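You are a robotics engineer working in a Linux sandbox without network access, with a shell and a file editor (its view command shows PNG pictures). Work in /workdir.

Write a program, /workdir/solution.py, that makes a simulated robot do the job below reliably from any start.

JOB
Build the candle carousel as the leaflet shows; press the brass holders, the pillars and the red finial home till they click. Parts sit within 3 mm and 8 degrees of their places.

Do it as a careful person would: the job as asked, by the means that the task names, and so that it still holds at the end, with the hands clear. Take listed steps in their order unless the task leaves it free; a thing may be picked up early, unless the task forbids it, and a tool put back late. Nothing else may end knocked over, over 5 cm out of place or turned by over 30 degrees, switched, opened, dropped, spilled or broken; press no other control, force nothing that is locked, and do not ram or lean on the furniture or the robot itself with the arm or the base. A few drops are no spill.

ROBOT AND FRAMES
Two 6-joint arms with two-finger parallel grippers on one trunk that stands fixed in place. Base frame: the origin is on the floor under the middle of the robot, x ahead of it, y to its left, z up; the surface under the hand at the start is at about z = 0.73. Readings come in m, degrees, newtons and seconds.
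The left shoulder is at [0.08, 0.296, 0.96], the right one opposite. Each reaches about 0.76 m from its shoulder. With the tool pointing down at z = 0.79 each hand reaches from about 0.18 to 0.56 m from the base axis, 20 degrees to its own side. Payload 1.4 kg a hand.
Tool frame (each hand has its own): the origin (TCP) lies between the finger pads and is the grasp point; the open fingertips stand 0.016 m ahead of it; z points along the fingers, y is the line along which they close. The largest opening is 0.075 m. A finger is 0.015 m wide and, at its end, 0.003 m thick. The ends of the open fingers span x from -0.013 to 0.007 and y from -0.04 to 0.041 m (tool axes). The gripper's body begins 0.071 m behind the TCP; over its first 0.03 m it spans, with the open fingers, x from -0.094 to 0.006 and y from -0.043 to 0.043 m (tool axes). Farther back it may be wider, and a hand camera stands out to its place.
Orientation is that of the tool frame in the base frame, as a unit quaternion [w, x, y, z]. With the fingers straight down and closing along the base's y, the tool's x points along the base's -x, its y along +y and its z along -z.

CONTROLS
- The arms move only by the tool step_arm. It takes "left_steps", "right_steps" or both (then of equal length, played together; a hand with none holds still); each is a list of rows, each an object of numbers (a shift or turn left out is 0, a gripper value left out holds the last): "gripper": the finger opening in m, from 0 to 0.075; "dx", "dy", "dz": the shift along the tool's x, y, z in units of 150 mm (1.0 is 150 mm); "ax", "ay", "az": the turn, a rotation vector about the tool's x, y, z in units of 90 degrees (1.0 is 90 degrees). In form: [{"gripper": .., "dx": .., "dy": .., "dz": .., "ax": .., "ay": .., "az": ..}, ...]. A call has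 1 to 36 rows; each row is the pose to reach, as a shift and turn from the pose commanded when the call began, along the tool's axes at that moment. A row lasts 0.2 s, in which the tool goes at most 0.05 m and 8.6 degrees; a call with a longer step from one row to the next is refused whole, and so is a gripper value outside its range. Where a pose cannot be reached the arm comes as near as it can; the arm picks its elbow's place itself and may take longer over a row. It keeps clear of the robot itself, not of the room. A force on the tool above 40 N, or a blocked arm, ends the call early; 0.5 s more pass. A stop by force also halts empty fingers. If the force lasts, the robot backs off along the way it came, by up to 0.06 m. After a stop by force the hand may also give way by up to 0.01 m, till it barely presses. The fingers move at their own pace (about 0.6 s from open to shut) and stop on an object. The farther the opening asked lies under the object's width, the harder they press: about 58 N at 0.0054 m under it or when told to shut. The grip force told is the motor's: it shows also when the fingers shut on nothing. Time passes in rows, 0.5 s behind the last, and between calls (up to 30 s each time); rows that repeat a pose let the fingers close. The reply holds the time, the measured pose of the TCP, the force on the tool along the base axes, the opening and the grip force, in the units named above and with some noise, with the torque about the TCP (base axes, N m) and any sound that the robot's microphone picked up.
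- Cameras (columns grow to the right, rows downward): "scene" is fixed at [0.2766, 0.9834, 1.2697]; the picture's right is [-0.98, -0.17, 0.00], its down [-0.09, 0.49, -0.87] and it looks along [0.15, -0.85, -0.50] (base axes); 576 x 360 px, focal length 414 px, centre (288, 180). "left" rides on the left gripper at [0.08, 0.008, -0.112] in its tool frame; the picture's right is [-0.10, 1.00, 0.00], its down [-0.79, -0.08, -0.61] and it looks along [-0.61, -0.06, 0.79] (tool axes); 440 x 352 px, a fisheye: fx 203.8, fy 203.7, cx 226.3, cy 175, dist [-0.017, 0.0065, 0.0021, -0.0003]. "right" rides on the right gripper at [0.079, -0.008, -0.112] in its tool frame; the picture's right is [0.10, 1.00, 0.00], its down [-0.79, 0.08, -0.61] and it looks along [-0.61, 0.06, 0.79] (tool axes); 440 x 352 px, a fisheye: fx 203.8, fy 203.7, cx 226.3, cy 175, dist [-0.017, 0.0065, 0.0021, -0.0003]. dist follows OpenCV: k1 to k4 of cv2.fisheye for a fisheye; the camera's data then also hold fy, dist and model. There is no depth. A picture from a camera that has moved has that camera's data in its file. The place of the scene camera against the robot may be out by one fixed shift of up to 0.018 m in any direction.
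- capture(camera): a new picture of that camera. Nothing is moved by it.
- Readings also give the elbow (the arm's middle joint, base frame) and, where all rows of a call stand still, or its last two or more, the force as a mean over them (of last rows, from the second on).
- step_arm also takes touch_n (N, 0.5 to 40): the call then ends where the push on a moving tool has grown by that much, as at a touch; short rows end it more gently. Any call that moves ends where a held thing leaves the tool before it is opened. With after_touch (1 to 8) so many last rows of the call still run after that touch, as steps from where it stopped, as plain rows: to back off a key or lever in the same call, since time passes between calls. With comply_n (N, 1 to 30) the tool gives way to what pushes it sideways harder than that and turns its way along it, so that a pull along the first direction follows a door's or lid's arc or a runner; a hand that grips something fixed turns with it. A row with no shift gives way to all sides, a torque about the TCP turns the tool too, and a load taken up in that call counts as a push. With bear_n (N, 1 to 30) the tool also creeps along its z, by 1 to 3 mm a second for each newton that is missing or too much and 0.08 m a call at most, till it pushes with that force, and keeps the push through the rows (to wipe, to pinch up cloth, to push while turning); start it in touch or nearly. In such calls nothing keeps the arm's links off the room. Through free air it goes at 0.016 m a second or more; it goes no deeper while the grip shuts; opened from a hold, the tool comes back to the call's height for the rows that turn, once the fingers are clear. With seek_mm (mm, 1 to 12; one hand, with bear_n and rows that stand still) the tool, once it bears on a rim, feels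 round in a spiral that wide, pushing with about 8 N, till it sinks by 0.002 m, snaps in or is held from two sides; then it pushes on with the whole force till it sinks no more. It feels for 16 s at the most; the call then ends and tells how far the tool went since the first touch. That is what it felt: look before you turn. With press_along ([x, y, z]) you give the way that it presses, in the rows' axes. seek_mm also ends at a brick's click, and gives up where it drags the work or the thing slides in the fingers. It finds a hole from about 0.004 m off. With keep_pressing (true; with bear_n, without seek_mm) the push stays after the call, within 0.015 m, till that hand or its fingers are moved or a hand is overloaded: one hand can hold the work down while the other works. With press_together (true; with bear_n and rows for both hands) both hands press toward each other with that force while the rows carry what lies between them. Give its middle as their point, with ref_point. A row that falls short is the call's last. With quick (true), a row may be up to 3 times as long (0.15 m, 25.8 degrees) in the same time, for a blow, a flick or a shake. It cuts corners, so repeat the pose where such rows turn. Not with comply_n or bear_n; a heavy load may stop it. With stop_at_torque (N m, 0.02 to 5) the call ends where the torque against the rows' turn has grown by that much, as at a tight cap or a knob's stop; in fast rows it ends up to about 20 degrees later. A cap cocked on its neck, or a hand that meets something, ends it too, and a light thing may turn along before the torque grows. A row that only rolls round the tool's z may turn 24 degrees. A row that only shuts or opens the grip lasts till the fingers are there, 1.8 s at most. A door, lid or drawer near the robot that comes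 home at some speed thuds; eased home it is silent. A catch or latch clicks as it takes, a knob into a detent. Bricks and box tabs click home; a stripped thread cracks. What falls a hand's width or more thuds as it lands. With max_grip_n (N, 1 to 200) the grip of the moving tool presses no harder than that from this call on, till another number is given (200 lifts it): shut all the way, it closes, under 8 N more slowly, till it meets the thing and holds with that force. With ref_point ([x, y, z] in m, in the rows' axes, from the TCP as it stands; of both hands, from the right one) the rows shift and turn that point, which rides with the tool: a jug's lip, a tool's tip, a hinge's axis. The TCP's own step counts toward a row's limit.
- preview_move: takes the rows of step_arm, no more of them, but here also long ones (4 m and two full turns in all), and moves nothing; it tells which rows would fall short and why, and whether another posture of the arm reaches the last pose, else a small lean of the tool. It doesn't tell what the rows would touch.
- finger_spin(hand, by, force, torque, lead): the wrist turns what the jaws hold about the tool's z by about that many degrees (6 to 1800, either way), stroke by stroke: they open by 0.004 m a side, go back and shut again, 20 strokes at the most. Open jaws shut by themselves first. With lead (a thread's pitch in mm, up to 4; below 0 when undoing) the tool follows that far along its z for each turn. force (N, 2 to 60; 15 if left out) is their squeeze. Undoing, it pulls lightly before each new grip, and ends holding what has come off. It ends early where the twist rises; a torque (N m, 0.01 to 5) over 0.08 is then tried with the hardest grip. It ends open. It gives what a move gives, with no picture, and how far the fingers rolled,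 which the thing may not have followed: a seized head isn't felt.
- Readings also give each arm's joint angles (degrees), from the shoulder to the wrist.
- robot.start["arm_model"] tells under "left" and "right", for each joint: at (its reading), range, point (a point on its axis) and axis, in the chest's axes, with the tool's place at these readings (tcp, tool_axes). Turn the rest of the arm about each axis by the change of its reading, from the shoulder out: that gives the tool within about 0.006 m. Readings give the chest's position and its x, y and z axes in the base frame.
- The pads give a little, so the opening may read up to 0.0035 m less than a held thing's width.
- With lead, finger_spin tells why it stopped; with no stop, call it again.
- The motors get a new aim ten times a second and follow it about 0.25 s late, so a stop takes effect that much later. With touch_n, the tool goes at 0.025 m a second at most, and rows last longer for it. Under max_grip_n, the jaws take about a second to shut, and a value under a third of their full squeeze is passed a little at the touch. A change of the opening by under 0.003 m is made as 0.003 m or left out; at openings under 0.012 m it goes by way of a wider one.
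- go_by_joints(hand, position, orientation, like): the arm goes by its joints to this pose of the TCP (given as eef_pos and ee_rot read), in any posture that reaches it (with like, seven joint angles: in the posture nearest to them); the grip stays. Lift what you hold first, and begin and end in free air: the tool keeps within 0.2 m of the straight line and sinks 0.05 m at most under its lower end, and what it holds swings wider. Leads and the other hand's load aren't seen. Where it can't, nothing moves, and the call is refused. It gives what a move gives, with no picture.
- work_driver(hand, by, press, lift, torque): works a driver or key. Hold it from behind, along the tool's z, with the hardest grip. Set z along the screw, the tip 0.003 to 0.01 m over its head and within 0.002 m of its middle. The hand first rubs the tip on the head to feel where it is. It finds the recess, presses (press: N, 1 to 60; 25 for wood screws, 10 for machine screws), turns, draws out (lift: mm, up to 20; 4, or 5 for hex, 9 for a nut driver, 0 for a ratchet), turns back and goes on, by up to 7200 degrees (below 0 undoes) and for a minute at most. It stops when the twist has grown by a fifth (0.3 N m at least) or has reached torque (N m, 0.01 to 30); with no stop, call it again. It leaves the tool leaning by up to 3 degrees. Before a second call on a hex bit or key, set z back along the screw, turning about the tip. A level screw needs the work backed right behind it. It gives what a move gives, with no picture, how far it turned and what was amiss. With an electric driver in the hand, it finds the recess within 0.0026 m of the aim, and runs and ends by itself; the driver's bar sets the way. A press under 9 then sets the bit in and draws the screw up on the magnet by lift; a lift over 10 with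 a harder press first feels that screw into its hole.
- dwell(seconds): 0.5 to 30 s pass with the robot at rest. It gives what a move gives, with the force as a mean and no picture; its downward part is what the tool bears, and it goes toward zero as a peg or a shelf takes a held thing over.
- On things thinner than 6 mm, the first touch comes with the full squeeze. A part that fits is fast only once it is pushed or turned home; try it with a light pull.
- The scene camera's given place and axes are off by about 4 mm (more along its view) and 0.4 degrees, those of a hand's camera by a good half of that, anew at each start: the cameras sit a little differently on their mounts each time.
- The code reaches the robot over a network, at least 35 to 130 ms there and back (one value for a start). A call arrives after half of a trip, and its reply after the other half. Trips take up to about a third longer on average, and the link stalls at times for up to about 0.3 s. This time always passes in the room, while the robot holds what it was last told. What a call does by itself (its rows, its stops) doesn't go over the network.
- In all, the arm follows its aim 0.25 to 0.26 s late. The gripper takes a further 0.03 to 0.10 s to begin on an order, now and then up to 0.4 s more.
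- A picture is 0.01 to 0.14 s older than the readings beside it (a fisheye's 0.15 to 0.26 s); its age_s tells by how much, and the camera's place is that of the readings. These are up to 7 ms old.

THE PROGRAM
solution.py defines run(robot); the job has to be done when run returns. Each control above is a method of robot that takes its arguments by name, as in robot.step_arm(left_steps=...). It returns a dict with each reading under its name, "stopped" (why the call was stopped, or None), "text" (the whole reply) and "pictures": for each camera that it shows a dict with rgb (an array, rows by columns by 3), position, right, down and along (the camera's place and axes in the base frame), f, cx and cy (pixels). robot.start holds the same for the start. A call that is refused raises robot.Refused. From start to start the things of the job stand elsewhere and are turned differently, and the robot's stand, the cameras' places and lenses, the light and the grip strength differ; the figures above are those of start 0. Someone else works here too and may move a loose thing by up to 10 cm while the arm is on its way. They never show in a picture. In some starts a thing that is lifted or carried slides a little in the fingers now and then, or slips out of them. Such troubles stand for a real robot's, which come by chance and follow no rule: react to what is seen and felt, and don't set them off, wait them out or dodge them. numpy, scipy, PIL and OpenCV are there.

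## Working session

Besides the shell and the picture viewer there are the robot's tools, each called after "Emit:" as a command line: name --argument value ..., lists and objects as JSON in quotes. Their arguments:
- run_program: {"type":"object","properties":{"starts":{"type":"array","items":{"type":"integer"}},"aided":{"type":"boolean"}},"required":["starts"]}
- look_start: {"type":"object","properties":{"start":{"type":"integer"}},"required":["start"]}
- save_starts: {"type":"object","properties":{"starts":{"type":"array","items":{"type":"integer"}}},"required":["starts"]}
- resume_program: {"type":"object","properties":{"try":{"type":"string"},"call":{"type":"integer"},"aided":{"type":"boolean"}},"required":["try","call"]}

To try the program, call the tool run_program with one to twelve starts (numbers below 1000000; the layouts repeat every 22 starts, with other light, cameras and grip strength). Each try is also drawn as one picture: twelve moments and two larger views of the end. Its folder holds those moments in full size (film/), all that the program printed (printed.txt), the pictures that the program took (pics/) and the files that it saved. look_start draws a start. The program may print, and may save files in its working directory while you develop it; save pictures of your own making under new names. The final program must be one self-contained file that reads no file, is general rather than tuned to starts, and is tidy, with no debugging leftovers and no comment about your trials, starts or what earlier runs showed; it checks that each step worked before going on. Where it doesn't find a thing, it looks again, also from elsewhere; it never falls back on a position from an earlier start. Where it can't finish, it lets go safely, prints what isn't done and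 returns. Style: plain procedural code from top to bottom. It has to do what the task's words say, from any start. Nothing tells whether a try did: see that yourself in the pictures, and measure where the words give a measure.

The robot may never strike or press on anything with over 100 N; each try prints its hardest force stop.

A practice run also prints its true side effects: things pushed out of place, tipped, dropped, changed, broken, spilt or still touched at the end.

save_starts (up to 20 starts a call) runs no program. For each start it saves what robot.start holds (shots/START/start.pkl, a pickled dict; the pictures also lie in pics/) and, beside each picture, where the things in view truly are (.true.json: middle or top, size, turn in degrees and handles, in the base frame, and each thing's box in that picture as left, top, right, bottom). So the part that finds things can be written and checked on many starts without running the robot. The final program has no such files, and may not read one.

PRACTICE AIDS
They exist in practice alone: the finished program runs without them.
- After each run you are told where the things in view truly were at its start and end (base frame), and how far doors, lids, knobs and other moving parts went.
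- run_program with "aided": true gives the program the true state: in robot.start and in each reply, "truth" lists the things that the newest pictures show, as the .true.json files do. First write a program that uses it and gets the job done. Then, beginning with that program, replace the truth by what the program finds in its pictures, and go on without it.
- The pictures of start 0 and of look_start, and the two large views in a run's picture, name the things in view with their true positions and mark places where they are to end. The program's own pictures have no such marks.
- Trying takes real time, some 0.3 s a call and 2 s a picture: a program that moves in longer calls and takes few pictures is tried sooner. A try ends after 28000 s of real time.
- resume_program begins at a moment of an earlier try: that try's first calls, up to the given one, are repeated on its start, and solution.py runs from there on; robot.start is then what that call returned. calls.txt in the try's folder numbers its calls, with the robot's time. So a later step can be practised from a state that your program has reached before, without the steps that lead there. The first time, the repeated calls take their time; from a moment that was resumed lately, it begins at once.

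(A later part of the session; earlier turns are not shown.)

```bash
cd /workdir && cat src/70_find.py src/72_seek.py
```

```text
# ---------------------------------------------------------------- finding the kit

def in_kit(x, y, z=0):
    return where('kit') @ pose(np.array([x, y, z]) / 1000)


def lay_out(T):
    """Enters the kit as it is packed."""
    WORLD.clear()
    add('kit', T)
    add('base', T, 'kit')
    add('crossbar', in_kit(118, -240, 12.5), 'kit')
    for i in range(4):
        add(f'candle {i}', in_kit(-145, -170 - 60 * i), 'kit')
    for i in range(2):
        add(f'pillar {i}', in_kit(25, -165 - 65 * i, 3), 'kit')


def guess_kit(view, count):
    """The poses within the robot's reach at which a plan of the kit matches a plan view of the picture best."""
    step, weights, scores, yaws = .005, np.array([1, .7, .25]), [], np.radians([0, -8, 8, -16, 16])
    X = np.dstack(np.meshgrid(np.arange(.07, .98, step), np.arange(-.75, .9, step), MAT + .008, indexing='ij'))
    seen = lookup(view['mask'], project(view, X)).astype(np.float32)
    picture = np.float32(lookup(view['colours'], project(view, X)) * weights * seen[..., None])
    P = np.dstack(np.meshgrid(np.arange(-46, 47) * step, np.arange(-90, 91) * step, 0, indexing='ij'))
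    plan = [b for b in SHAPES['kit'] + SHAPES['base'] if b['role'] != 'solid']
    colours = np.array([MATERIALS[b['colour']][:3] for b in plan] + [MATERIALS['table'][:3]]) * weights
    for yaw in yaws:
        Y = P @ turn(UP * yaw)
        used = np.float32((np.abs(Y[..., :2] + [.02, 0]) < [.195, .43]).all(2))
        model = np.float32(colours[cast(plan, 20 * UP, unit(Y.reshape(-1, 3) - 20 * UP))[1]].reshape(Y.shape) * used[..., None])
        n, both, squares, model_squares, *sums = [cv2.matchTemplate(np.ascontiguousarray(a), np.ascontiguousarray(b), cv2.TM_CCORR) for a, b in
                                                  [(seen, used), (picture, model), ((picture ** 2).sum(2), used), (seen, (model ** 2).sum(2))]
                                                  + [(picture[..., c], used) for c in range(3)] + [(seen, model[..., c]) for c in range(3)]]
        a, b = np.array(sums[:3]), np.array(sums[3:])
        spreads = np.maximum((n * squares - (a * a).sum(0)) * (n * model_squares - (b * b).sum(0)), 1e5)
        scores.append((n * both - (a * b).sum(0)) / np.sqrt(spreads) * np.minimum(n / 5000, 1) - .3 * abs(yaw))
    score, X, found = np.max(scores, 0), X[46:-46, 90:-90], []
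    for _ in range(count):
        i = np.unravel_index(score.argmax(), score.shape)
        found.append(pose((*X[i][:2], MAT)) @ spin(2, yaws[np.argmax(scores, 0)[i]]))
        score[norm(X - X[i]) < .07] = -2
    return found


# bearing from the shoulder, distance, tilt and yaw of poses that overlook the table (left arm; mirrored for the right)
OVERLOOKS = [(-35, .3, 12, -15), (0, .38, 22, 0), (-50, .23, 0, -10), (5, .19, 0, 0), (42, .28, 6, 10)]


def overlook(hand, toward, reach, tilt, yaw):
    point = SHOULDER[hand] + reach * turn(UP * np.radians(SIDE[hand] * toward))[:, 0] + UP * (.05 if tilt > 10 else .025)
    return pointing(point, SIDE[hand] * yaw, tilt)


def park(robot, hand):
    """Takes a hand out of the way, to the farthest side where there is room for it; tells whether it is there."""
    T = np.array([overlook(hand, toward, .2, 0, toward) for toward in (10, 0, -10, -20)])
    T = T[np.argsort(-room(hand, inverse(hand, T), own_balls(hand), obstacles(hand, other_arm=False), cap=.035), kind='stable')[:2]]
    return norm(T[:, :3, 3] - where(hand)[:3, 3]).min() < .02 or any(go(robot, hand, place, WIDE) for place in T)


def make_room(robot, hand):
    """Parks the other hand, for which this one may have to step back first."""
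    if not park(robot, OTHER[hand]) and not any(thing['parent'] == hand for thing in WORLD.values()):
        park(robot, hand)
        park(robot, OTHER[hand])


def look_down(robot, hand, point, swing=0, n=3000):
    """A view from high above on a point of the table."""
    toward, point = bearing(hand, point), np.r_[point[:2], MAT]
    yaw = toward / 2 + SIDE[hand] * swing + RNG.uniform(-40, 40, n)
    places = apply(pose(SHOULDER[hand]) @ spin(2, np.radians(toward + RNG.uniform(-35, 35, n))), RNG.uniform((.16, 0, .025), (.42, 0, .05), (n, 1, 3)))
    T = pointing(places[:, 0], yaw, RNG.uniform(-20, 40, n))
    seen, Q = apply(inv(T @ ARM[hand]['mount']), point[None])[:, 0], inverse(hand, T)
    cost = (angle(seen, np.array([0, -.25, 1])) / 12) ** 2 + norm(seen) / .03 + ((yaw - toward / 2 - SIDE[hand] * swing) / 25) ** 2
    good = np.nonzero(leeway(Q) > 5)[0]
    good = good[np.argsort(cost[good])][:300]
    for i in good[room(hand, Q[good], own_balls(hand), obstacles(hand)) > .025][:4]:
        if go(robot, hand, T[i], WIDE):
            break
    return look(robot, hand, bare=ARM[hand]['opening'] > WIDE - .002)


def find_kit(robot, hand):
    """Ties an arm to the kit, and enters the kit if it is not known yet; returns the view that did it, or None."""
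    known = 'kit' in WORLD
    for place in OVERLOOKS:
        go(robot, hand, overlook(hand, *place), WIDE)
        view = shoot(robot, hand, bare=True)
        expected = view['T']
        for guess in guess_kit(view, 4) + ([where('kit')] if known else []):
            if not known:
                lay_out(guess)
            view['T'] = where('kit') @ inv(guess) @ expected
            for _ in range(2):
                locate(view, spread((12, 12, 7), 2.5), spread(.01, .01))
            say('  kit', hand, guess[:2, 3], 'fit %.2f' % view['fit'])  #D
            if view['fit'] > .45:
                if not known:
                    camera = inv(where('kit')) @ view['T']
                    kit = expected @ inv(camera)
                    lay_out(pose((*kit[:2, 3], MAT)) @ spin(2, rotvec(kit[:3, :3])[2]))
                    view['T'] = where('kit') @ camera
                learn(hand, error_gain(hand, ARM[hand]['true'], expected[:3, 3]), expected, view)
                return view
        if not known:
            WORLD.clear()
    return None


# ---------------------------------------------------------------- finding loose parts

# how a part may lie: degrees between its axis and the vertical
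RESTS = {'holder': (0, 42, 105, 180), 'fir': (0, 90, 101), 'finial': (0, 90, 114), 'candle': (0, 90), 'pillar': (0, 90),
         'turntable': (0, 29, 42, 108), 'fan': (0,), 'crossbar': (0,), 'base': (0,)}
SHADES = np.array([[.5, -.5, 0], [.5, .5, .35], [0, 0, 1]])


def shown(kind):
    return [body for body in SHAPES[kind] if body['role'] in VISIBLE]


def middle(name):
    return apply(where(name), apply(SHAPES[WORLD[name]['kind']][0]['T'], SHAPES[WORLD[name]['kind']][0]['middle']))


def resting(kind, R):
    """How high a part's origin lies above the ground when it is turned by R."""
    if kind == 'crossbar':
        return 0 * R[..., 2, 2]
    r, z = np.vstack([body['profile'] for body in shown(kind) if 'profile' in body]).T
    return (r * norm(R[..., :2, 2])[..., None] - z * R[..., 2, 2, None]).max(-1)


def grounds(X):
    """The heights of table, mat and base, each with the mask of the points X that may rest on it."""
    x, y, _ = apply(inv(where('kit')), X).T
    off_mat = np.maximum(np.abs(x + .02) - .17, np.abs(y) - .4)
    off_base = norm(X[:, :2] - where('base')[:2, 3]) - .108
    on_table = (x > -.245) & (x < .19) & (y < .455) & (y > -.58)
    return [(TABLE, on_table & (off_mat > -.003)), (MAT, (off_mat < .015) & (off_base > 0)), (MAT + .02, off_base < .005)]


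def evidence(view, without):
    """For each material, from -1 to 1: how much more each pixel looks like it than like the known scene; and that scene's depth."""
    y, x = np.mgrid[:224:2, :view['mask'].shape[1]:2]
    scene, names = bodies(VISIBLE, without) + [b for b in bodies(('solid',)) if b['colour'] == 'room'], list(MATERIALS)
    depth, index = cast(scene, view['T'][:3, 3], rays(view, np.column_stack([x.ravel(), y.ravel()]) + .5))
    label = np.array([-1 if b['role'] == 'solid' else names.index(b['colour']) for b in scene] + [names.index('room')])[index]
    depth, label = [a.reshape(x.shape).repeat(2, 0).repeat(2, 1) for a in (depth, label)]
    colours, usable = view['colours'][:224], (view['mask'][:224] > 0) & (label >= 0)
    mat = usable & (label == 0)
    shades = (colours - np.median(colours[mat] if mat.any() else colours.reshape(-1, 3), 0)) @ SHADES.T
    like = [(1 + (((shades - SHADES @ m[:3]) / m[3:]) ** 2).sum(2) / 5) ** -4 / np.prod(m[3:]) for m in MATERIALS.values()]
    for name, weight in (('white', 8000), ('rack', 1500)):
        like[names.index(name)] += weight * (view['image'][:224].min(2) > 230)
    known = sum((cv2.dilate(np.float32(label == i), np.ones((3, 3))) + .05) * p for i, p in enumerate(like)) + 1
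    return {name: np.float32((1.05 * p - known) / (.95 * p + known) * usable) for name, p in zip(names, like)}, depth


def sightings(kind, views, proofs, count):
    """The likeliest places of the middles of parts of this kind, by the colour of their main body."""
    body, step = shown(kind)[-1 if kind == 'fan' else 0], .004
    x, y = np.meshgrid(np.arange(-.27, .2, step), np.arange(-.58, .48, step), indexing='ij')
    X = apply(where('kit'), np.column_stack([x.ravel(), y.ravel(), 0 * x.ravel()]))
    width = .06 if kind == 'fan' else .5 * norm(body['size'][::2]) if kind == 'crossbar' else .7 * body['profile'][:, 0].max()
    options = []
    for height in (0, .013, .03):
        total, seen = 0, .7
        for view, (proof, _) in zip(views, proofs):
            uv = project(view, (X + UP * height).reshape(x.shape + (3,)))
            total += lookup(np.pad(np.maximum(proof[body['colour']], 0), ((0, 1), (0, 0))), uv)
            seen += lookup(view['mask'], uv)
        options.append(cv2.GaussianBlur(np.float32(total / seen), (0, 0), .7 * width / step).ravel())
    score, found = np.max(options, 0) - 2 * ~np.any([ok for _, ok in grounds(X)], 0), []
    while len(found) < count and score.max() > .03:
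        i = score.argmax()
        found.append(X[i] + UP * (0, .013, .03)[np.argmax(options, 0)[i]])
        score[norm(X - X[i]) < width + .018] = -2
    return found


def match(kind, views, proofs, point, radius):
    """Lays each way in which the part may rest near a point over the views; returns scores and poses, best first."""
    parts, turns = shown(kind), {'fan': range(0, 36, 6), 'crossbar': range(0, 180, 6)}.get(kind, range(0, 360, 15))
    R = np.array([spin(2, np.radians(a)) @ spin(1, np.radians(t)) for t in RESTS[kind] for a in (turns if t % 180 or kind in ('fan', 'crossbar') else [0])])
    centre = SHAPES[kind][0]['middle']
    reach = max(norm(apply(b['T'], b['middle']) - centre) + b['reach'] for b in parts[:3])
    x, y = np.meshgrid(*[np.linspace(-radius, radius, 21)] * 2)
    X = point * [1, 1, 0] + np.column_stack([x.ravel(), y.ravel(), 0 * x.ravel()])
    X = np.vstack([X[ok] + UP * z for z, ok in grounds(X)])
    if not len(X):
        return []
    T = pose(UP * resting(kind, R[:, :3, :3])[:, None] - apply(R, centre[None])[:, 0] * [1, 1, 0]) @ R
    heights, total, area = apply(T, centre[None])[:, 0], np.zeros((len(T), len(X))), np.zeros(len(T))
    for view, (proof, depth) in zip(views, proofs):
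        eye, at = view['T'][:3, 3], project(view, point)
        scale = 1.1 * view['f'][0] / norm(point - eye)
        if not lookup(cv2.dilate(view['mask'], np.ones((9, 9))), at[None]):
            continue
        pixel = max(reach * scale / 24, .7)
        inner, outer = [np.arange(-n, n + 1) * pixel for n in (int(reach * scale / pixel) + 2, int((reach + 1.5 * radius + .03) * scale / pixel) + 4)]
        D, uv = rays(view, at + np.dstack(np.meshgrid(inner, inner)).reshape(-1, 2)), at + np.dstack(np.meshgrid(outer, outer))
        open_ = lookup(np.float32(depth > norm(point - eye) - .015), uv) * (np.abs(uv - view['centre']) < [220, 175]).all(2) * (uv[..., 1] < 223)
        patches = {b['colour']: np.float32(lookup(proof[b['colour']], uv) * open_) for b in parts}
        for i in range(len(T)):
            _, index = cast([dict(b, T=pose(point - heights[i]) @ T[i] @ b['T']) for b in parts], eye, D)
            label = np.array([b['colour'] for b in parts] + [''])[index].reshape(len(inner), -1)
            scores = sum(cv2.matchTemplate(patch, np.float32(label == colour), cv2.TM_CCORR) for colour, patch in patches.items())
            total[i] += lookup(scores, (project(view, X + heights[i]) - at) / pixel + (len(scores) - 1) / 2)[:] * pixel ** 2
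            area[i] += (index >= 0).sum() * pixel ** 2 * (lookup(view['mask'], uv) * open_)[len(scores) // 2:, len(scores) // 2:][:len(inner), :len(inner)][label != ''].mean()
    best = total.argmax(1)
    return sorted([(total[i, j] / (np.median(area) + 30), pose(X[j]) @ T[i]) for i, j in enumerate(best)], key=lambda item: -item[0])


def cover(name, views, proofs):
    """How well the colours within the thing's outline agree with it: the sum over its pixels in plain sight, and their number."""
    parts, total, area = [b for b in bodies(VISIBLE) if b['names'][0] == name], 0, 0
    for view, (proof, depth) in zip(views, proofs):
        size = int(1.2 * view['f'][0] * max(norm(apply(b['T'], b['middle']) - middle(name)) + b['reach'] for b in parts) / norm(middle(name) - view['T'][:3, 3]))
        offsets = np.arange(-size, size + 1, 1 + size // 40)
        uv = (project(view, middle(name)).round() + np.dstack(np.meshgrid(offsets, offsets)).reshape(-1, 2)).astype(int)
        uv = uv[(uv >= 0).all(1) & (uv < depth.shape[::-1]).all(1)]
        t, index = cast(parts, view['T'][:3, 3], rays(view, uv))
        seen = (t < depth[uv[:, 1], uv[:, 0]]) & (view['mask'][uv[:, 1], uv[:, 0]] > 0)
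        total += sum(proof[b['colour']][uv[:, 1], uv[:, 0]][seen & (index == i)].sum() for i, b in enumerate(parts)) * (1 + size // 40) ** 2
        area += seen.sum() * (1 + size // 40) ** 2
    return total, area


def face_holes(views, tip=None):
    """Turns the turntable to where its empty holes are darkest and its firs greenest. The tip of a sunken peg also marks a hole."""
    T, turns = where('turntable'), np.radians(np.arange(0, 360, 2))
    X = apply(T @ spin(2, turns), np.array([[*FIR_HOLES[0], 34]]) / 1000)
    around, stem = X + np.vstack([np.zeros(3), .0057 * ring(1, 1)[0] @ T[:3, :3].T]), X + np.outer([.013, .027, .039], T[:3, 2])
    dark, green = np.zeros(len(X)) if tip is None else np.exp(-(norm((X - tip)[:, 0, :2]) / .004) ** 2), np.zeros(len(X))
    for view in views:
        proof, depth = evidence(view, ('turntable',))
        uv, front = project(view, around), np.float32(depth > norm(X - view['T'][:3, 3]).min() - .004) * view['mask'][:224]
        light, white = lookup(view['colours'], uv)[..., 2], lookup(proof['green'], uv).max(1) < 0
        dark += np.clip(np.sort(light[:, 1:], 1)[:, 1] - light[:, 0], 0, .5) * lookup(front, uv[:, 0]) * white
        green += lookup(proof['green'] * front, project(view, stem)).mean(1)
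    dark, green = [sum(np.roll(a, i) for i in range(-n, n + 1)) / (2 * n + 1) for a, n in ((dark, 1), (green, 7))]
    firs = [apply(thing['T'], np.zeros(3)) for thing in WORLD.values() if thing['parent'] == 'turntable' and thing['kind'] == 'fir']
    score = sum(np.roll(.6 * green if any(norm(1000 * fir[:2] - hole) < 10 for fir in firs) else dark, -60 * i) for i, hole in enumerate(FIR_HOLES))
    put('turntable', T @ spin(2, turns[np.argmax(score - .15 * np.minimum(turns, 2 * np.pi - turns))]))


def examine(name, views, guesses, doubt=None):
    """Measures a part from each of some guesses at its pose and keeps the best, with its lead over the best that lies otherwise.
    Tells whether edges and colours agree with that."""
    thing, proofs, results = WORLD[name], [evidence(view, (name,)) for view in views], []
    for T in guesses:
        put(name, T)
        shift = (3, 3, 4 if thing['kind'] == 'turntable' and len(views) > 1 else 1)
        free = {name: spread(shift, (.8, .8, 4) if abs(T[2, 2]) > .99 else (2.5, 2.5, 7)) if doubt is None else doubt}
        share = fit(free, views, wide=True)
        if thing['kind'] == 'turntable':
            face_holes(views)
            share = fit(free, views)
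        results.append((share - .1 * (T[2, 2] < -.9),) + cover(name, views, proofs) + (where(name),))
    scale = np.median([area for _, _, area, _ in results]) + 30
    scores = [share + .5 * total / scale for share, total, _, _ in results]
    share, total, area, T = results[np.argmax(scores)]
    put(name, T)
    thing['lead'] = max(scores) - max([score for score, result in zip(scores, results) if angle(result[3][:3, 2], T[:3, 2]) > 25], default=0)
    say('   examine', name, len(views), 'lead %.2f' % thing['lead'], ' '.join('t%.0f:%.2f+%.2f' % (angle(r[3][:3, 2], UP), r[0], r[1] / scale) for _, r in sorted(zip(scores, results), key=lambda x: -x[0])[:4]))  #D
    return min(share, total / (area + 30)) > .15 and share + total / (area + 30) > .6


def distinct(matches, count):
    """The best matches for each way of resting, up to `count` of each that differ clearly in their heading."""
    kept = []
    for score, T in matches:
        alike = [other for other in kept if abs(other[2, 2] - T[2, 2]) < .01]
        if len(alike) < count and score > matches[0][0] - .3 and all(angle(T[:3, 2], other[:3, 2]) > 30 for other in alike):
            kept.append(T)
    return kept


def nearest(views, point, count):
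    """The indices of the nearest views that show a point."""
    showing = [i for i, view in enumerate(views) if lookup(view['mask'], project(view, point[None]))[0]]
    return sorted(showing, key=lambda i: norm(views[i]['T'][:3, 3] - point))[:count]


def leash(kind):
    """How far from a sighting a part's middle may lie."""
    return .035 if kind in ('fan', 'turntable', 'crossbar', 'pillar', 'base') else .018


def spot(names, views):
    """Enters those of the missing parts that the views show."""
    for kind in dict.fromkeys(name.split()[0] for name in names):
        missing, proofs, found = [name for name in names if name.split()[0] == kind], [evidence(view, ()) for view in views], []
        for point in sightings(kind, views, proofs, len(missing) + 3):
            near = nearest(views, point, 3)
            found.append((match(kind, [views[i] for i in near], [proofs[i] for i in near], point, leash(kind)), [views[i] for i in near]))
        for matches, near in sorted([item for item in found if item[0] and item[0][0][0] > .1], key=lambda item: -item[0][0][0]):
            point = apply(matches[0][1], SHAPES[kind][0]['middle'])
            if missing and all(norm(middle(other) - point) > .02 for other in WORLD if WORLD[other]['kind'] == kind):
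                add(missing[0], matches[0][1])
                if examine(missing[0], near, distinct(matches, 2)):
                    WORLD[missing.pop(0)]['views'] = near
                else:
                    del WORLD[missing[0]]


def still_there(name, view):
    """Checks and refines a part's pose with a close view, and with the earlier ones if it has not moved."""
    thing, before, point = WORLD[name], where(name), middle(name)
    views, guesses = [view], [before]
    if not thing['parent']:
        matches = match(thing['kind'], views, [evidence(view, (name,))], point, .018)
        if not matches or matches[0][0] < .2:
            return False
        stayed = norm(apply(matches[0][1], SHAPES[thing['kind']][0]['middle']) - point) < .014
        views += [old for old in thing['views'] if stayed and norm(old['T'][:3, 3] - view['T'][:3, 3]) > .04][:3]
        guesses = guesses * (len(views) > 1) + distinct(matches, 3)
    if examine(name, views, guesses):
        thing['views'] = views
        return True
    put(name, before)
    return False


def hidden(name, view):
    """Whether most of a part is out of a view's sight."""
    X, eye = apply(where(name), load_balls(WORLD[name]['kind'])[:, :3]), view['T'][:3, 3]
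    shown = (cast(bodies(VISIBLE, [name]), eye, unit(X - eye))[0] > norm(X - eye)) * lookup(view['mask'], project(view, X))
    return WORLD[name]['kind'] != 'fan' and shown.mean() < .5


def look_closer(robot, name):
    """Checks a loose part with a close view from a new side."""
    point, views = middle(name), WORLD[name]['views']
    hand = min(SIDE, key=lambda h: norm(point - SHOULDER[h]))
    make_room(robot, hand)
    watch(robot, hand, point[None], point - (views[0]['T'] if views else where(hand))[:3, 3])
    view = look(robot, hand, bare=True)
    return still_there(name, view) or hidden(name, view)


PARTS = ['fan', 'turntable', 'crossbar'] + [f'{kind} {i}' for kind, n in (('pillar', 2), ('fir', 3), ('holder', 4), ('candle', 4)) for i in range(n)] + ['finial']
SURVEY = [('left', -120, 120), ('left', -90, 340), ('right', -120, -110), ('right', -60, -370)]


def survey(robot, views=(), near=None):
    """Looks over the table until every part is known; if given, first around the point `near`. Tells whether all are."""
    views = list(views)
    for attempt in range(3):
        places = [(hand, in_kit(x + 40 * attempt, y + 50 * (0, 1, -1)[attempt])[:3, 3]) for hand, x, y in SURVEY]
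        if near is not None and not attempt:
            hand = min(SIDE, key=lambda h: norm(near - SHOULDER[h]))
            places = [(hand, near + [0, y, 0]) for y in (-.06, .06)]
        for hand, point in places:
            make_room(robot, hand)
            views.append(look_down(robot, hand, point, 25 * (0, 1, -1)[attempt]))
        spot([name for name in PARTS if name not in WORLD], views)
        if all(name in WORLD for name in PARTS):
            return True
    return False
```

```bash
cd /workdir && cat src/80_plan.py src/87_turn.py src/90_run.py
```

```text
# ---------------------------------------------------------------- choosing how to hold a part

PAD = np.array([-.002, 0, .008])
# in mm: the width between the pads, the opening to come and go with, the places along the part to hold it by, and how deep it sits in its seat
GRIPS = {'holder': (21.4, 40, (21, 24), 9), 'pillar': (17.6, 32, (62, 82, 117), 11), 'turntable': (7, 32, (100, 130), 23.5),
         'fir': (26, 39, (20, 24), 7), 'candle': (14, 28, (38, 48), 16), 'crossbar': (25, 36, (-68, -26, 0, 18, 26, 68), 58),
         'fan': (30, 44, (27, 30), 40), 'finial': (19.6, 33, (9, 12, 15), 9)}
# the rests on which a part may be laid down for a new grip
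LAYS = {'holder': (42, 105), 'fir': (90,), 'finial': (0, 90), 'candle': (90,), 'pillar': (90,), 'turntable': (29,), 'fan': (0,), 'crossbar': (0,)}
REGRIP = 1.6  # the cost of laying a part down for a better grip
TUMBLE = 12  # the cost of laying it down anyhow, to see how it comes to rest


def likes(kind):
    """The turns about its axis that leave a part alike."""
    return spin(2, np.radians(range(0, 360, {'turntable': 120, 'crossbar': 180}.get(kind, 10))))


@functools.cache
def holds(kind):
    """The ways to hold a part, as tool poses in its frame."""
    width, _, places, _ = GRIPS[kind]
    if kind == 'crossbar':
        return np.array([pose((0, y / 1000, .005)) @ spin(1, np.radians(across)) @ pointing(np.zeros(3), 90, along) @ pose(-PAD - UP * less)
                         for y in places for along in range(-32, 49, 8) for across in range(-36, 37, 6) for less in (.002, .004, .0065)])
    yaws, shallow, palm = (range(0, 120, 12), (0,), .015) if kind == 'turntable' else ((0,), (0, .003), .004)
    limit = 175 if kind in ('finial', 'fir') else 119
    G = np.array([pointing(UP * s / 1000, yaw, tilt) @ pose(-PAD - UP * less) for s in places for tilt in range(-limit, limit + 1, 7) for yaw in yaws for less in shallow])
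    balls = hand_balls(width / 1000)
    X = apply(G, balls[:, :3]).reshape(-1, 3)
    gap = np.min([distance(body, X) for body in SHAPES[kind] if 'profile' in body], 0).reshape(len(G), -1) - balls[:, 3]
    by_flange = [pointing(UP * .0107, 0, tilt) @ pose(-PAD) for tilt in range(-175, 180, 10) if kind == 'holder' and abs(tilt) > 50]
    return np.array([*G[(gap > np.where(balls[:, 2] < -.07, palm, -.0007)).all(1)], *by_flange])


def awkward(kind, G):
    """How ill the holds G suit the seating of a part."""
    lean = np.degrees(np.arctan2(-G[:, 2, 0], -G[:, 2, 2]))
    pad = apply(G, PAD[None])[:, 0]
    shallow = np.abs(pad[:, 2] - .005) if kind == 'crossbar' else norm(pad[:, :2])
    return (lean / np.where(lean > 0, 50, 32)) ** 2 + (G[:, 2, 1] / .45) ** 2 + (norm(pad) / .14) ** 2 + 80 * shallow


def backed(T, distance):
    return T @ pose((0, 0, -distance))


def strain(hand, name, T, rise):
    """How tight it is for the open hand to reach the tool poses T along its fingers, and to rise from them; infinite where it cannot."""
    shape, T, give = T.shape[:-2], T.reshape(-1, 4, 4), min(WORLD[name]['boldness'], 3)
    cost, live = np.full(len(T), np.inf), np.nonzero(T[:, 2, 2] < -.2)[0]
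    live = live[leeway(inverse(hand, T[live])) + give > 2]
    T = T[live]
    Q = inverse(hand, np.array([T, backed(T, .02), backed(T, .05), pose(UP * rise / 2) @ T, pose(UP * rise) @ T]))
    slack, gap = leeway(Q).min(0) + give, np.full(len(live), .015)
    scene, balls = obstacles(hand, [name], False), hand_balls(GRIPS[WORLD[name]['kind']][1] / 1000)
    for q in Q:
        good = (slack > 2) & (gap > .0005)
        gap[good] = np.minimum(gap[good], room(hand, q[good], balls, scene, .007 - .002 * give, .015) + .0008 * give)
    good = (slack > 2) & (gap > .0005)
    stretch = np.maximum(62 - np.degrees(Q[0, good, 2]), 0) / 25
    cost[live[good]] = (.003 / (gap[good] + .001)) ** 2 + (4 / slack[good]) ** 2 + stretch ** 2
    return cost.reshape(shape)


def seating(hand, name, G, seats):
    """For each hold: the cost of the best way to seat the part, and the part's pose then."""
    kind = WORLD[name]['kind']
    goals = (np.array(seats)[:, None] @ likes(kind)).reshape(-1, 4, 4)
    cost = strain(hand, name, goals @ G[:, None], GRIPS[kind][3] / 1000 + .014)
    return cost.min(1) + awkward(kind, G), goals[cost.argmin(1)]


def free_rests(name, G=None, n=3000):
    """Poses in which the part could lie on the mat, clear of all else; given a hold, those in which that hold points down."""
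    kind, headings = WORLD[name]['kind'], RNG.uniform(-180, 180, n)
    if G is None:
        R, lift = spin(2, np.radians(headings)) @ spin(1, np.radians(RNG.choice(LAYS[kind], n))), 0
    else:
        R, lift = pointing(np.zeros(3), headings / 3, RNG.uniform(0, 35, n)) @ pose(R=G[:3, :3].T), RNG.uniform(0, .012, n)
    T = where('kit') @ pose(np.column_stack([RNG.uniform(-.16, .05, n), RNG.uniform(-.36, .36, n), resting(kind, R[:, :3, :3]) + lift])) @ R
    balls = load_balls(kind)
    X = apply(T, balls[:, :3]).reshape(-1, 3)
    gap = np.min([distance(b, X) for b in bodies(('seen', 'solid'), [name]) if b['colour'] != 'mat'], 0).reshape(n, -1) - balls[:, 3]
    on_mat = (np.abs(apply(inv(where('kit')), X)[:, :2] + [.02, 0]) < [.16, .39]).all(1).reshape(n, -1)
    return T[((gap > .018) & on_mat).all(1)][:max(45000 // len(holds(kind)), 40)]


def laying(hand, name, G, rests):
    """The cost of the hand at each rest with each hold, and the part's pose then."""
    goals = rests[:, None] @ spin(2, np.radians([0, 180] if WORLD[name]['kind'] != 'turntable' else [0, 120, 240]))
    cost = strain(hand, name, goals @ G[:, None, None], .03)
    return cost.min(2), goals[np.arange(len(rests)), cost.argmin(2)]


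def detours(name, seats):
    """Rests for the part, each with the cost of seating it from there."""
    rests, G = free_rests(name), holds(WORLD[name]['kind'])
    direct, at_rest = [np.concatenate([costs(hand, name, G, goals)[0] for hand in SIDE]) for costs, goals in ((seating, seats), (laying, rests))]
    onward = direct
    for _ in range(2):
        values = (at_rest + onward[:, None]).min(0) + REGRIP
        onward = np.minimum(direct, (at_rest + values).min(1))
    return rests[np.isfinite(values)], values[np.isfinite(values)]


def choose(hand, name, G, seats, detour):
    """For each hold: the cost of the rest of the work, the pose to bring the part to, and whether that is its seat."""
    cost, goals = seating(hand, name, G, seats)
    if detour is None or not len(detour[0]):
        return cost, goals, np.full(len(G), True)
    lay, poses = laying(hand, name, G, detour[0])
    best, ways = (lay + detour[1]).argmin(1), np.arange(len(G))
    via = lay[ways, best] + detour[1][best]
    return np.minimum(cost, via), np.where((cost <= via)[:, None, None], goals, poses[ways, best]), cost <= via


def plan(name, seats, detour=None):
    """The best way to take a loose part: its cost, the hand and the tool's pose."""
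    kind, options = WORLD[name]['kind'], [(np.inf, None, None)]
    for hand in SIDE:
        T = where(name) @ likes(kind) @ holds(kind)[:, None]
        take = strain(hand, name, T, .04)
        for tried in WORLD[name]['tried']:
            take += 1.5 * np.exp(-(angle(T[..., :3, 1] * np.sign(T[..., :3, 1] @ tried[:3, 1])[..., None], tried[:3, 1]) + angle(T[..., :3, 2], tried[:3, 2])) / 25)
        ways = np.nonzero(np.isfinite(take.min(1)))[0]
        if len(ways):
            cost = take[ways].min(1) + np.minimum(choose(hand, name, holds(kind)[ways], seats, detour)[0], TUMBLE)
            way = ways[cost.argmin()]
            options.append((cost.min(), hand, T[way, take[way].argmin()]))
    return min(options, key=lambda option: option[0])


# ---------------------------------------------------------------- turning the turntable

def azimuth(point):
    """Degrees about the spindle, from the side that faces the robot."""
    x, y = where('turntable')[:2, 3] - point[:2]
    return np.degrees(np.arctan2(y, x))


def strokes(wanted):
    """Ways to turn the turntable by its spindle, best first: the hand, its poses and the turn they give."""
    foot, yaws, found = where('turntable')[:3, 3], np.arange(-70, 71, 5) * np.sign(wanted), []
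    for hand in SIDE:
        for lean in (25, 35, 45, 55):
            T = pointing(foot + UP * .133, yaws, lean) @ pose(-PAD + UP * .002)
            cost = strain(hand, 'turntable', T, .005)
            for count in range(2, min(int(round(abs(wanted) / 5)), 24) + 1):
                for first in range(len(yaws) - count):
                    worst = cost[first:first + count + 1].max()
                    if worst < 3:
                        found.append((worst - count / 8, hand, T[first:first + count + 1], 5 * count * np.sign(wanted)))
    return [way[1:] for way in sorted(found, key=lambda way: way[0])]


def turn_spindle(robot, hand, T, turned):
    """One stroke: takes the spindle lightly at the first of the poses T and lets go at the last."""
    make_room(robot, hand)
    if not go(robot, hand, backed(T[0], .05), WIDE):
        return False
    follow_turntable([look(robot, hand, bare=True)])
    top = apply(where('turntable'), UP * .133) - where('turntable')[:3, 3]
    start = pose(.6 * top * [1, 1, 0]) @ T[0]
    glide(robot, hand, start, opening=.04)
    settle(robot, hand, PAD, apply(start, PAD), np.array([.0025, .0025, .004]), 2)
    grip(robot, hand, 0, 5)
    say('  spindle', hand, 'opening %.1f' % (ARM[hand]['opening'] * 1000), 'F', ARM[hand]['force'])  #D
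    if holding(hand, 'turntable'):
        foot, before = pose(where('turntable')[:3, 3]), where(hand)
        arc = foot @ spin(2, np.radians(np.linspace(0, turned, len(T)))) @ inv(foot) @ before
        drive(robot, hand, ease(inverse(hand, arc), .008))
        put('turntable', where('turntable') @ spin(2, change(before, where(hand))[5]))
        say('  turned %.0f' % D(change(before, where(hand))[5]), 'miss', mm(change(arc[-1], where(hand))).round(1), 'F', ARM[hand]['force'])  #D
    grip(robot, hand, .04)
    glide(robot, hand, backed(where(hand), .06), .014)
    grip(robot, hand, WIDE)
    follow_turntable([look(robot, hand, touched=True)])
    rekeep(1)  #D
    return True


def bring_hole(robot):
    """Turns the turntable until an empty hole faces the robot."""
    for _ in range(5):
        at = min([azimuth(seat_pose(seat)[:3, 3]) for seat in free_seats('fir')], key=abs)
        say('  hole at %.0f' % at)  #D
        if abs(at) < 20 or not any(turn_spindle(robot, *way) for way in strokes(-at)[:40:8]):
            return


# ---------------------------------------------------------------- the job

SPINDLE = 6  # mm from the mat to the seated spindle's foot


def free_seats(kind):
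    """The seats for this kind of part that are still empty, the farthest from the robot first."""
    seats = {'holder': [('base', (x, y, 11.5)) for x, y in HOLDER_HOLES],
             'pillar': [('base', (x, y, 9)) for x, y in PILLAR_HOLES],
             'turntable': [('base', (0, 0, SPINDLE))],
             'fir': [('turntable', (float(x), float(y), 27)) for x, y in FIR_HOLES],
             'candle': [('base', (x, y, 24.2)) for x, y in HOLDER_HOLES],
             'crossbar': [('base', (0, 0, 135))],
             'fan': [('turntable', (0, 0, 146))],
             'finial': [('turntable', (0, 0, 177))]}[kind]
    taken = [thing['seat'] for thing in WORLD.values() if thing['seated']]
    return sorted([seat for seat in seats if seat not in taken], key=lambda seat: seat_pose(seat)[0, 3] * (1 if kind == 'fir' else -1))


def carry(robot, hand, name, seat, goals, detour):
    """Brings the held part to its seat, or to a rest from which it can be taken better."""
    for attempt in range(4):
        if name not in WORLD or WORLD[name]['parent'] != hand:
            return
        if not holding(hand, name):
            break
        make_room(robot, hand)
        if WORLD[name]['seat']:
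            insert(robot, hand, name, seat, squared(name, seat, 0))
            continue
        square_up(name, where(hand))
        G = inv(WORLD[name]['T'])[None]
        cost, goal, final = choose(hand, name, G, goals, detour)
        if cost[0] > 6:
            cost, goal, final = choose(hand, name, G, goals, detours(name, goals))
        say('  carry', name, 'cost %.1f' % cost[0], 'to seat' if final[0] else 'to rest')  #D
        if not np.isfinite(cost[0]) or attempt == 3:
            break
        if final[0]:
            insert(robot, hand, name, seat, goal[0])
        elif not lay_down(robot, hand, name, goal[0]):
            detour = detours(name, goals)
    if name in WORLD and WORLD[name]['parent'] == hand:
        put_away(robot, hand, name)


def put_away(robot, hand, name):
    """Lays a held part down wherever that is easiest: on one of its rests, else anyhow, else right below the hand."""
    G = inv(WORLD[name]['T'])
    say('  put away', name, holding(hand, name))  #D
    for hold in (None, G):
        cost, goals = laying(hand, name, G[None], free_rests(name, hold))
        for i in np.argsort(cost[0])[:3]:
            if holding(hand, name) and np.isfinite(cost[0, i]) and lay_down(robot, hand, name, goals[0, i]):
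                return
    if holding(hand, name):
        Q = straight(hand, where(hand), raised(where(hand), TABLE - where(hand)[2, 3]), 100)
        free = np.cumprod((room(hand, Q, own_balls(hand), obstacles(hand)) > .001) & (leeway(Q) > 0)).sum()
        drive(robot, hand, ease(np.vstack([ARM[hand]['true'], Q[:free + 1]]), .008))
        let_go(robot, hand, name, None)
    lose(robot, name)


def build(robot, kind):
    """Seats all parts of a kind; tells whether that is done."""
    for _ in range(8 + 5 * len(free_seats(kind))):
        if not free_seats(kind):
            break
        checkpoint(kind)  #D
        names = [name for name in PARTS if name.split()[0] == kind and name in WORLD and not WORLD[name]['seated']]
        if not names:
            survey(robot)
            continue
        names = [name for name in names if WORLD[name]['seat']][:1] or names
        if kind == 'fir' and not WORLD[names[0]]['seat']:
            bring_hole(robot)
        seat = WORLD[names[0]]['seat'] or free_seats(kind)[0]
        goals = [seat_pose(seat) @ spin(2, np.radians(a)) for a in ((-15, 0, 15, 30) if kind == 'turntable' else (0,))]
        cost, name = min((plan(name, goals)[0], name) for name in names)
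        detour = detours(name, goals) if cost > 2.8 and not WORLD[name]['seat'] else None
        if detour is not None:
            cost, name = min((plan(name, goals, detour)[0], name) for name in names)
        say(kind.upper(), name, np.round(seat[1]), 'cost %.1f' % cost)  #D
        if np.isfinite(cost):
            hand = take(robot, name, goals, detour)
            if hand:
                carry(robot, hand, name, seat, goals, detour)
            continue
        for name in names:
            say('  no plan', name, rel(name))  #D
            WORLD[name]['boldness'] += 1
            if not look_closer(robot, name) and not WORLD[name]['seat']:
                lose(robot, name)
    return not free_seats(kind)


def run(robot):
    wake(robot)
    views = [find_kit(robot, hand) for hand in SIDE]
    if not all(views):
        print('Not done: the kit was not found.')
        return
    survey(robot, views)
    assemble(robot)


def assemble(robot):
    for kind in ('holder', 'pillar', 'turntable', 'fir', 'candle', 'crossbar', 'fan', 'finial'):
        if not build(robot, kind):
            print(f'Not done: the {kind} step and those after it.')
            break
    for hand in SIDE:
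        park(robot, hand)
```

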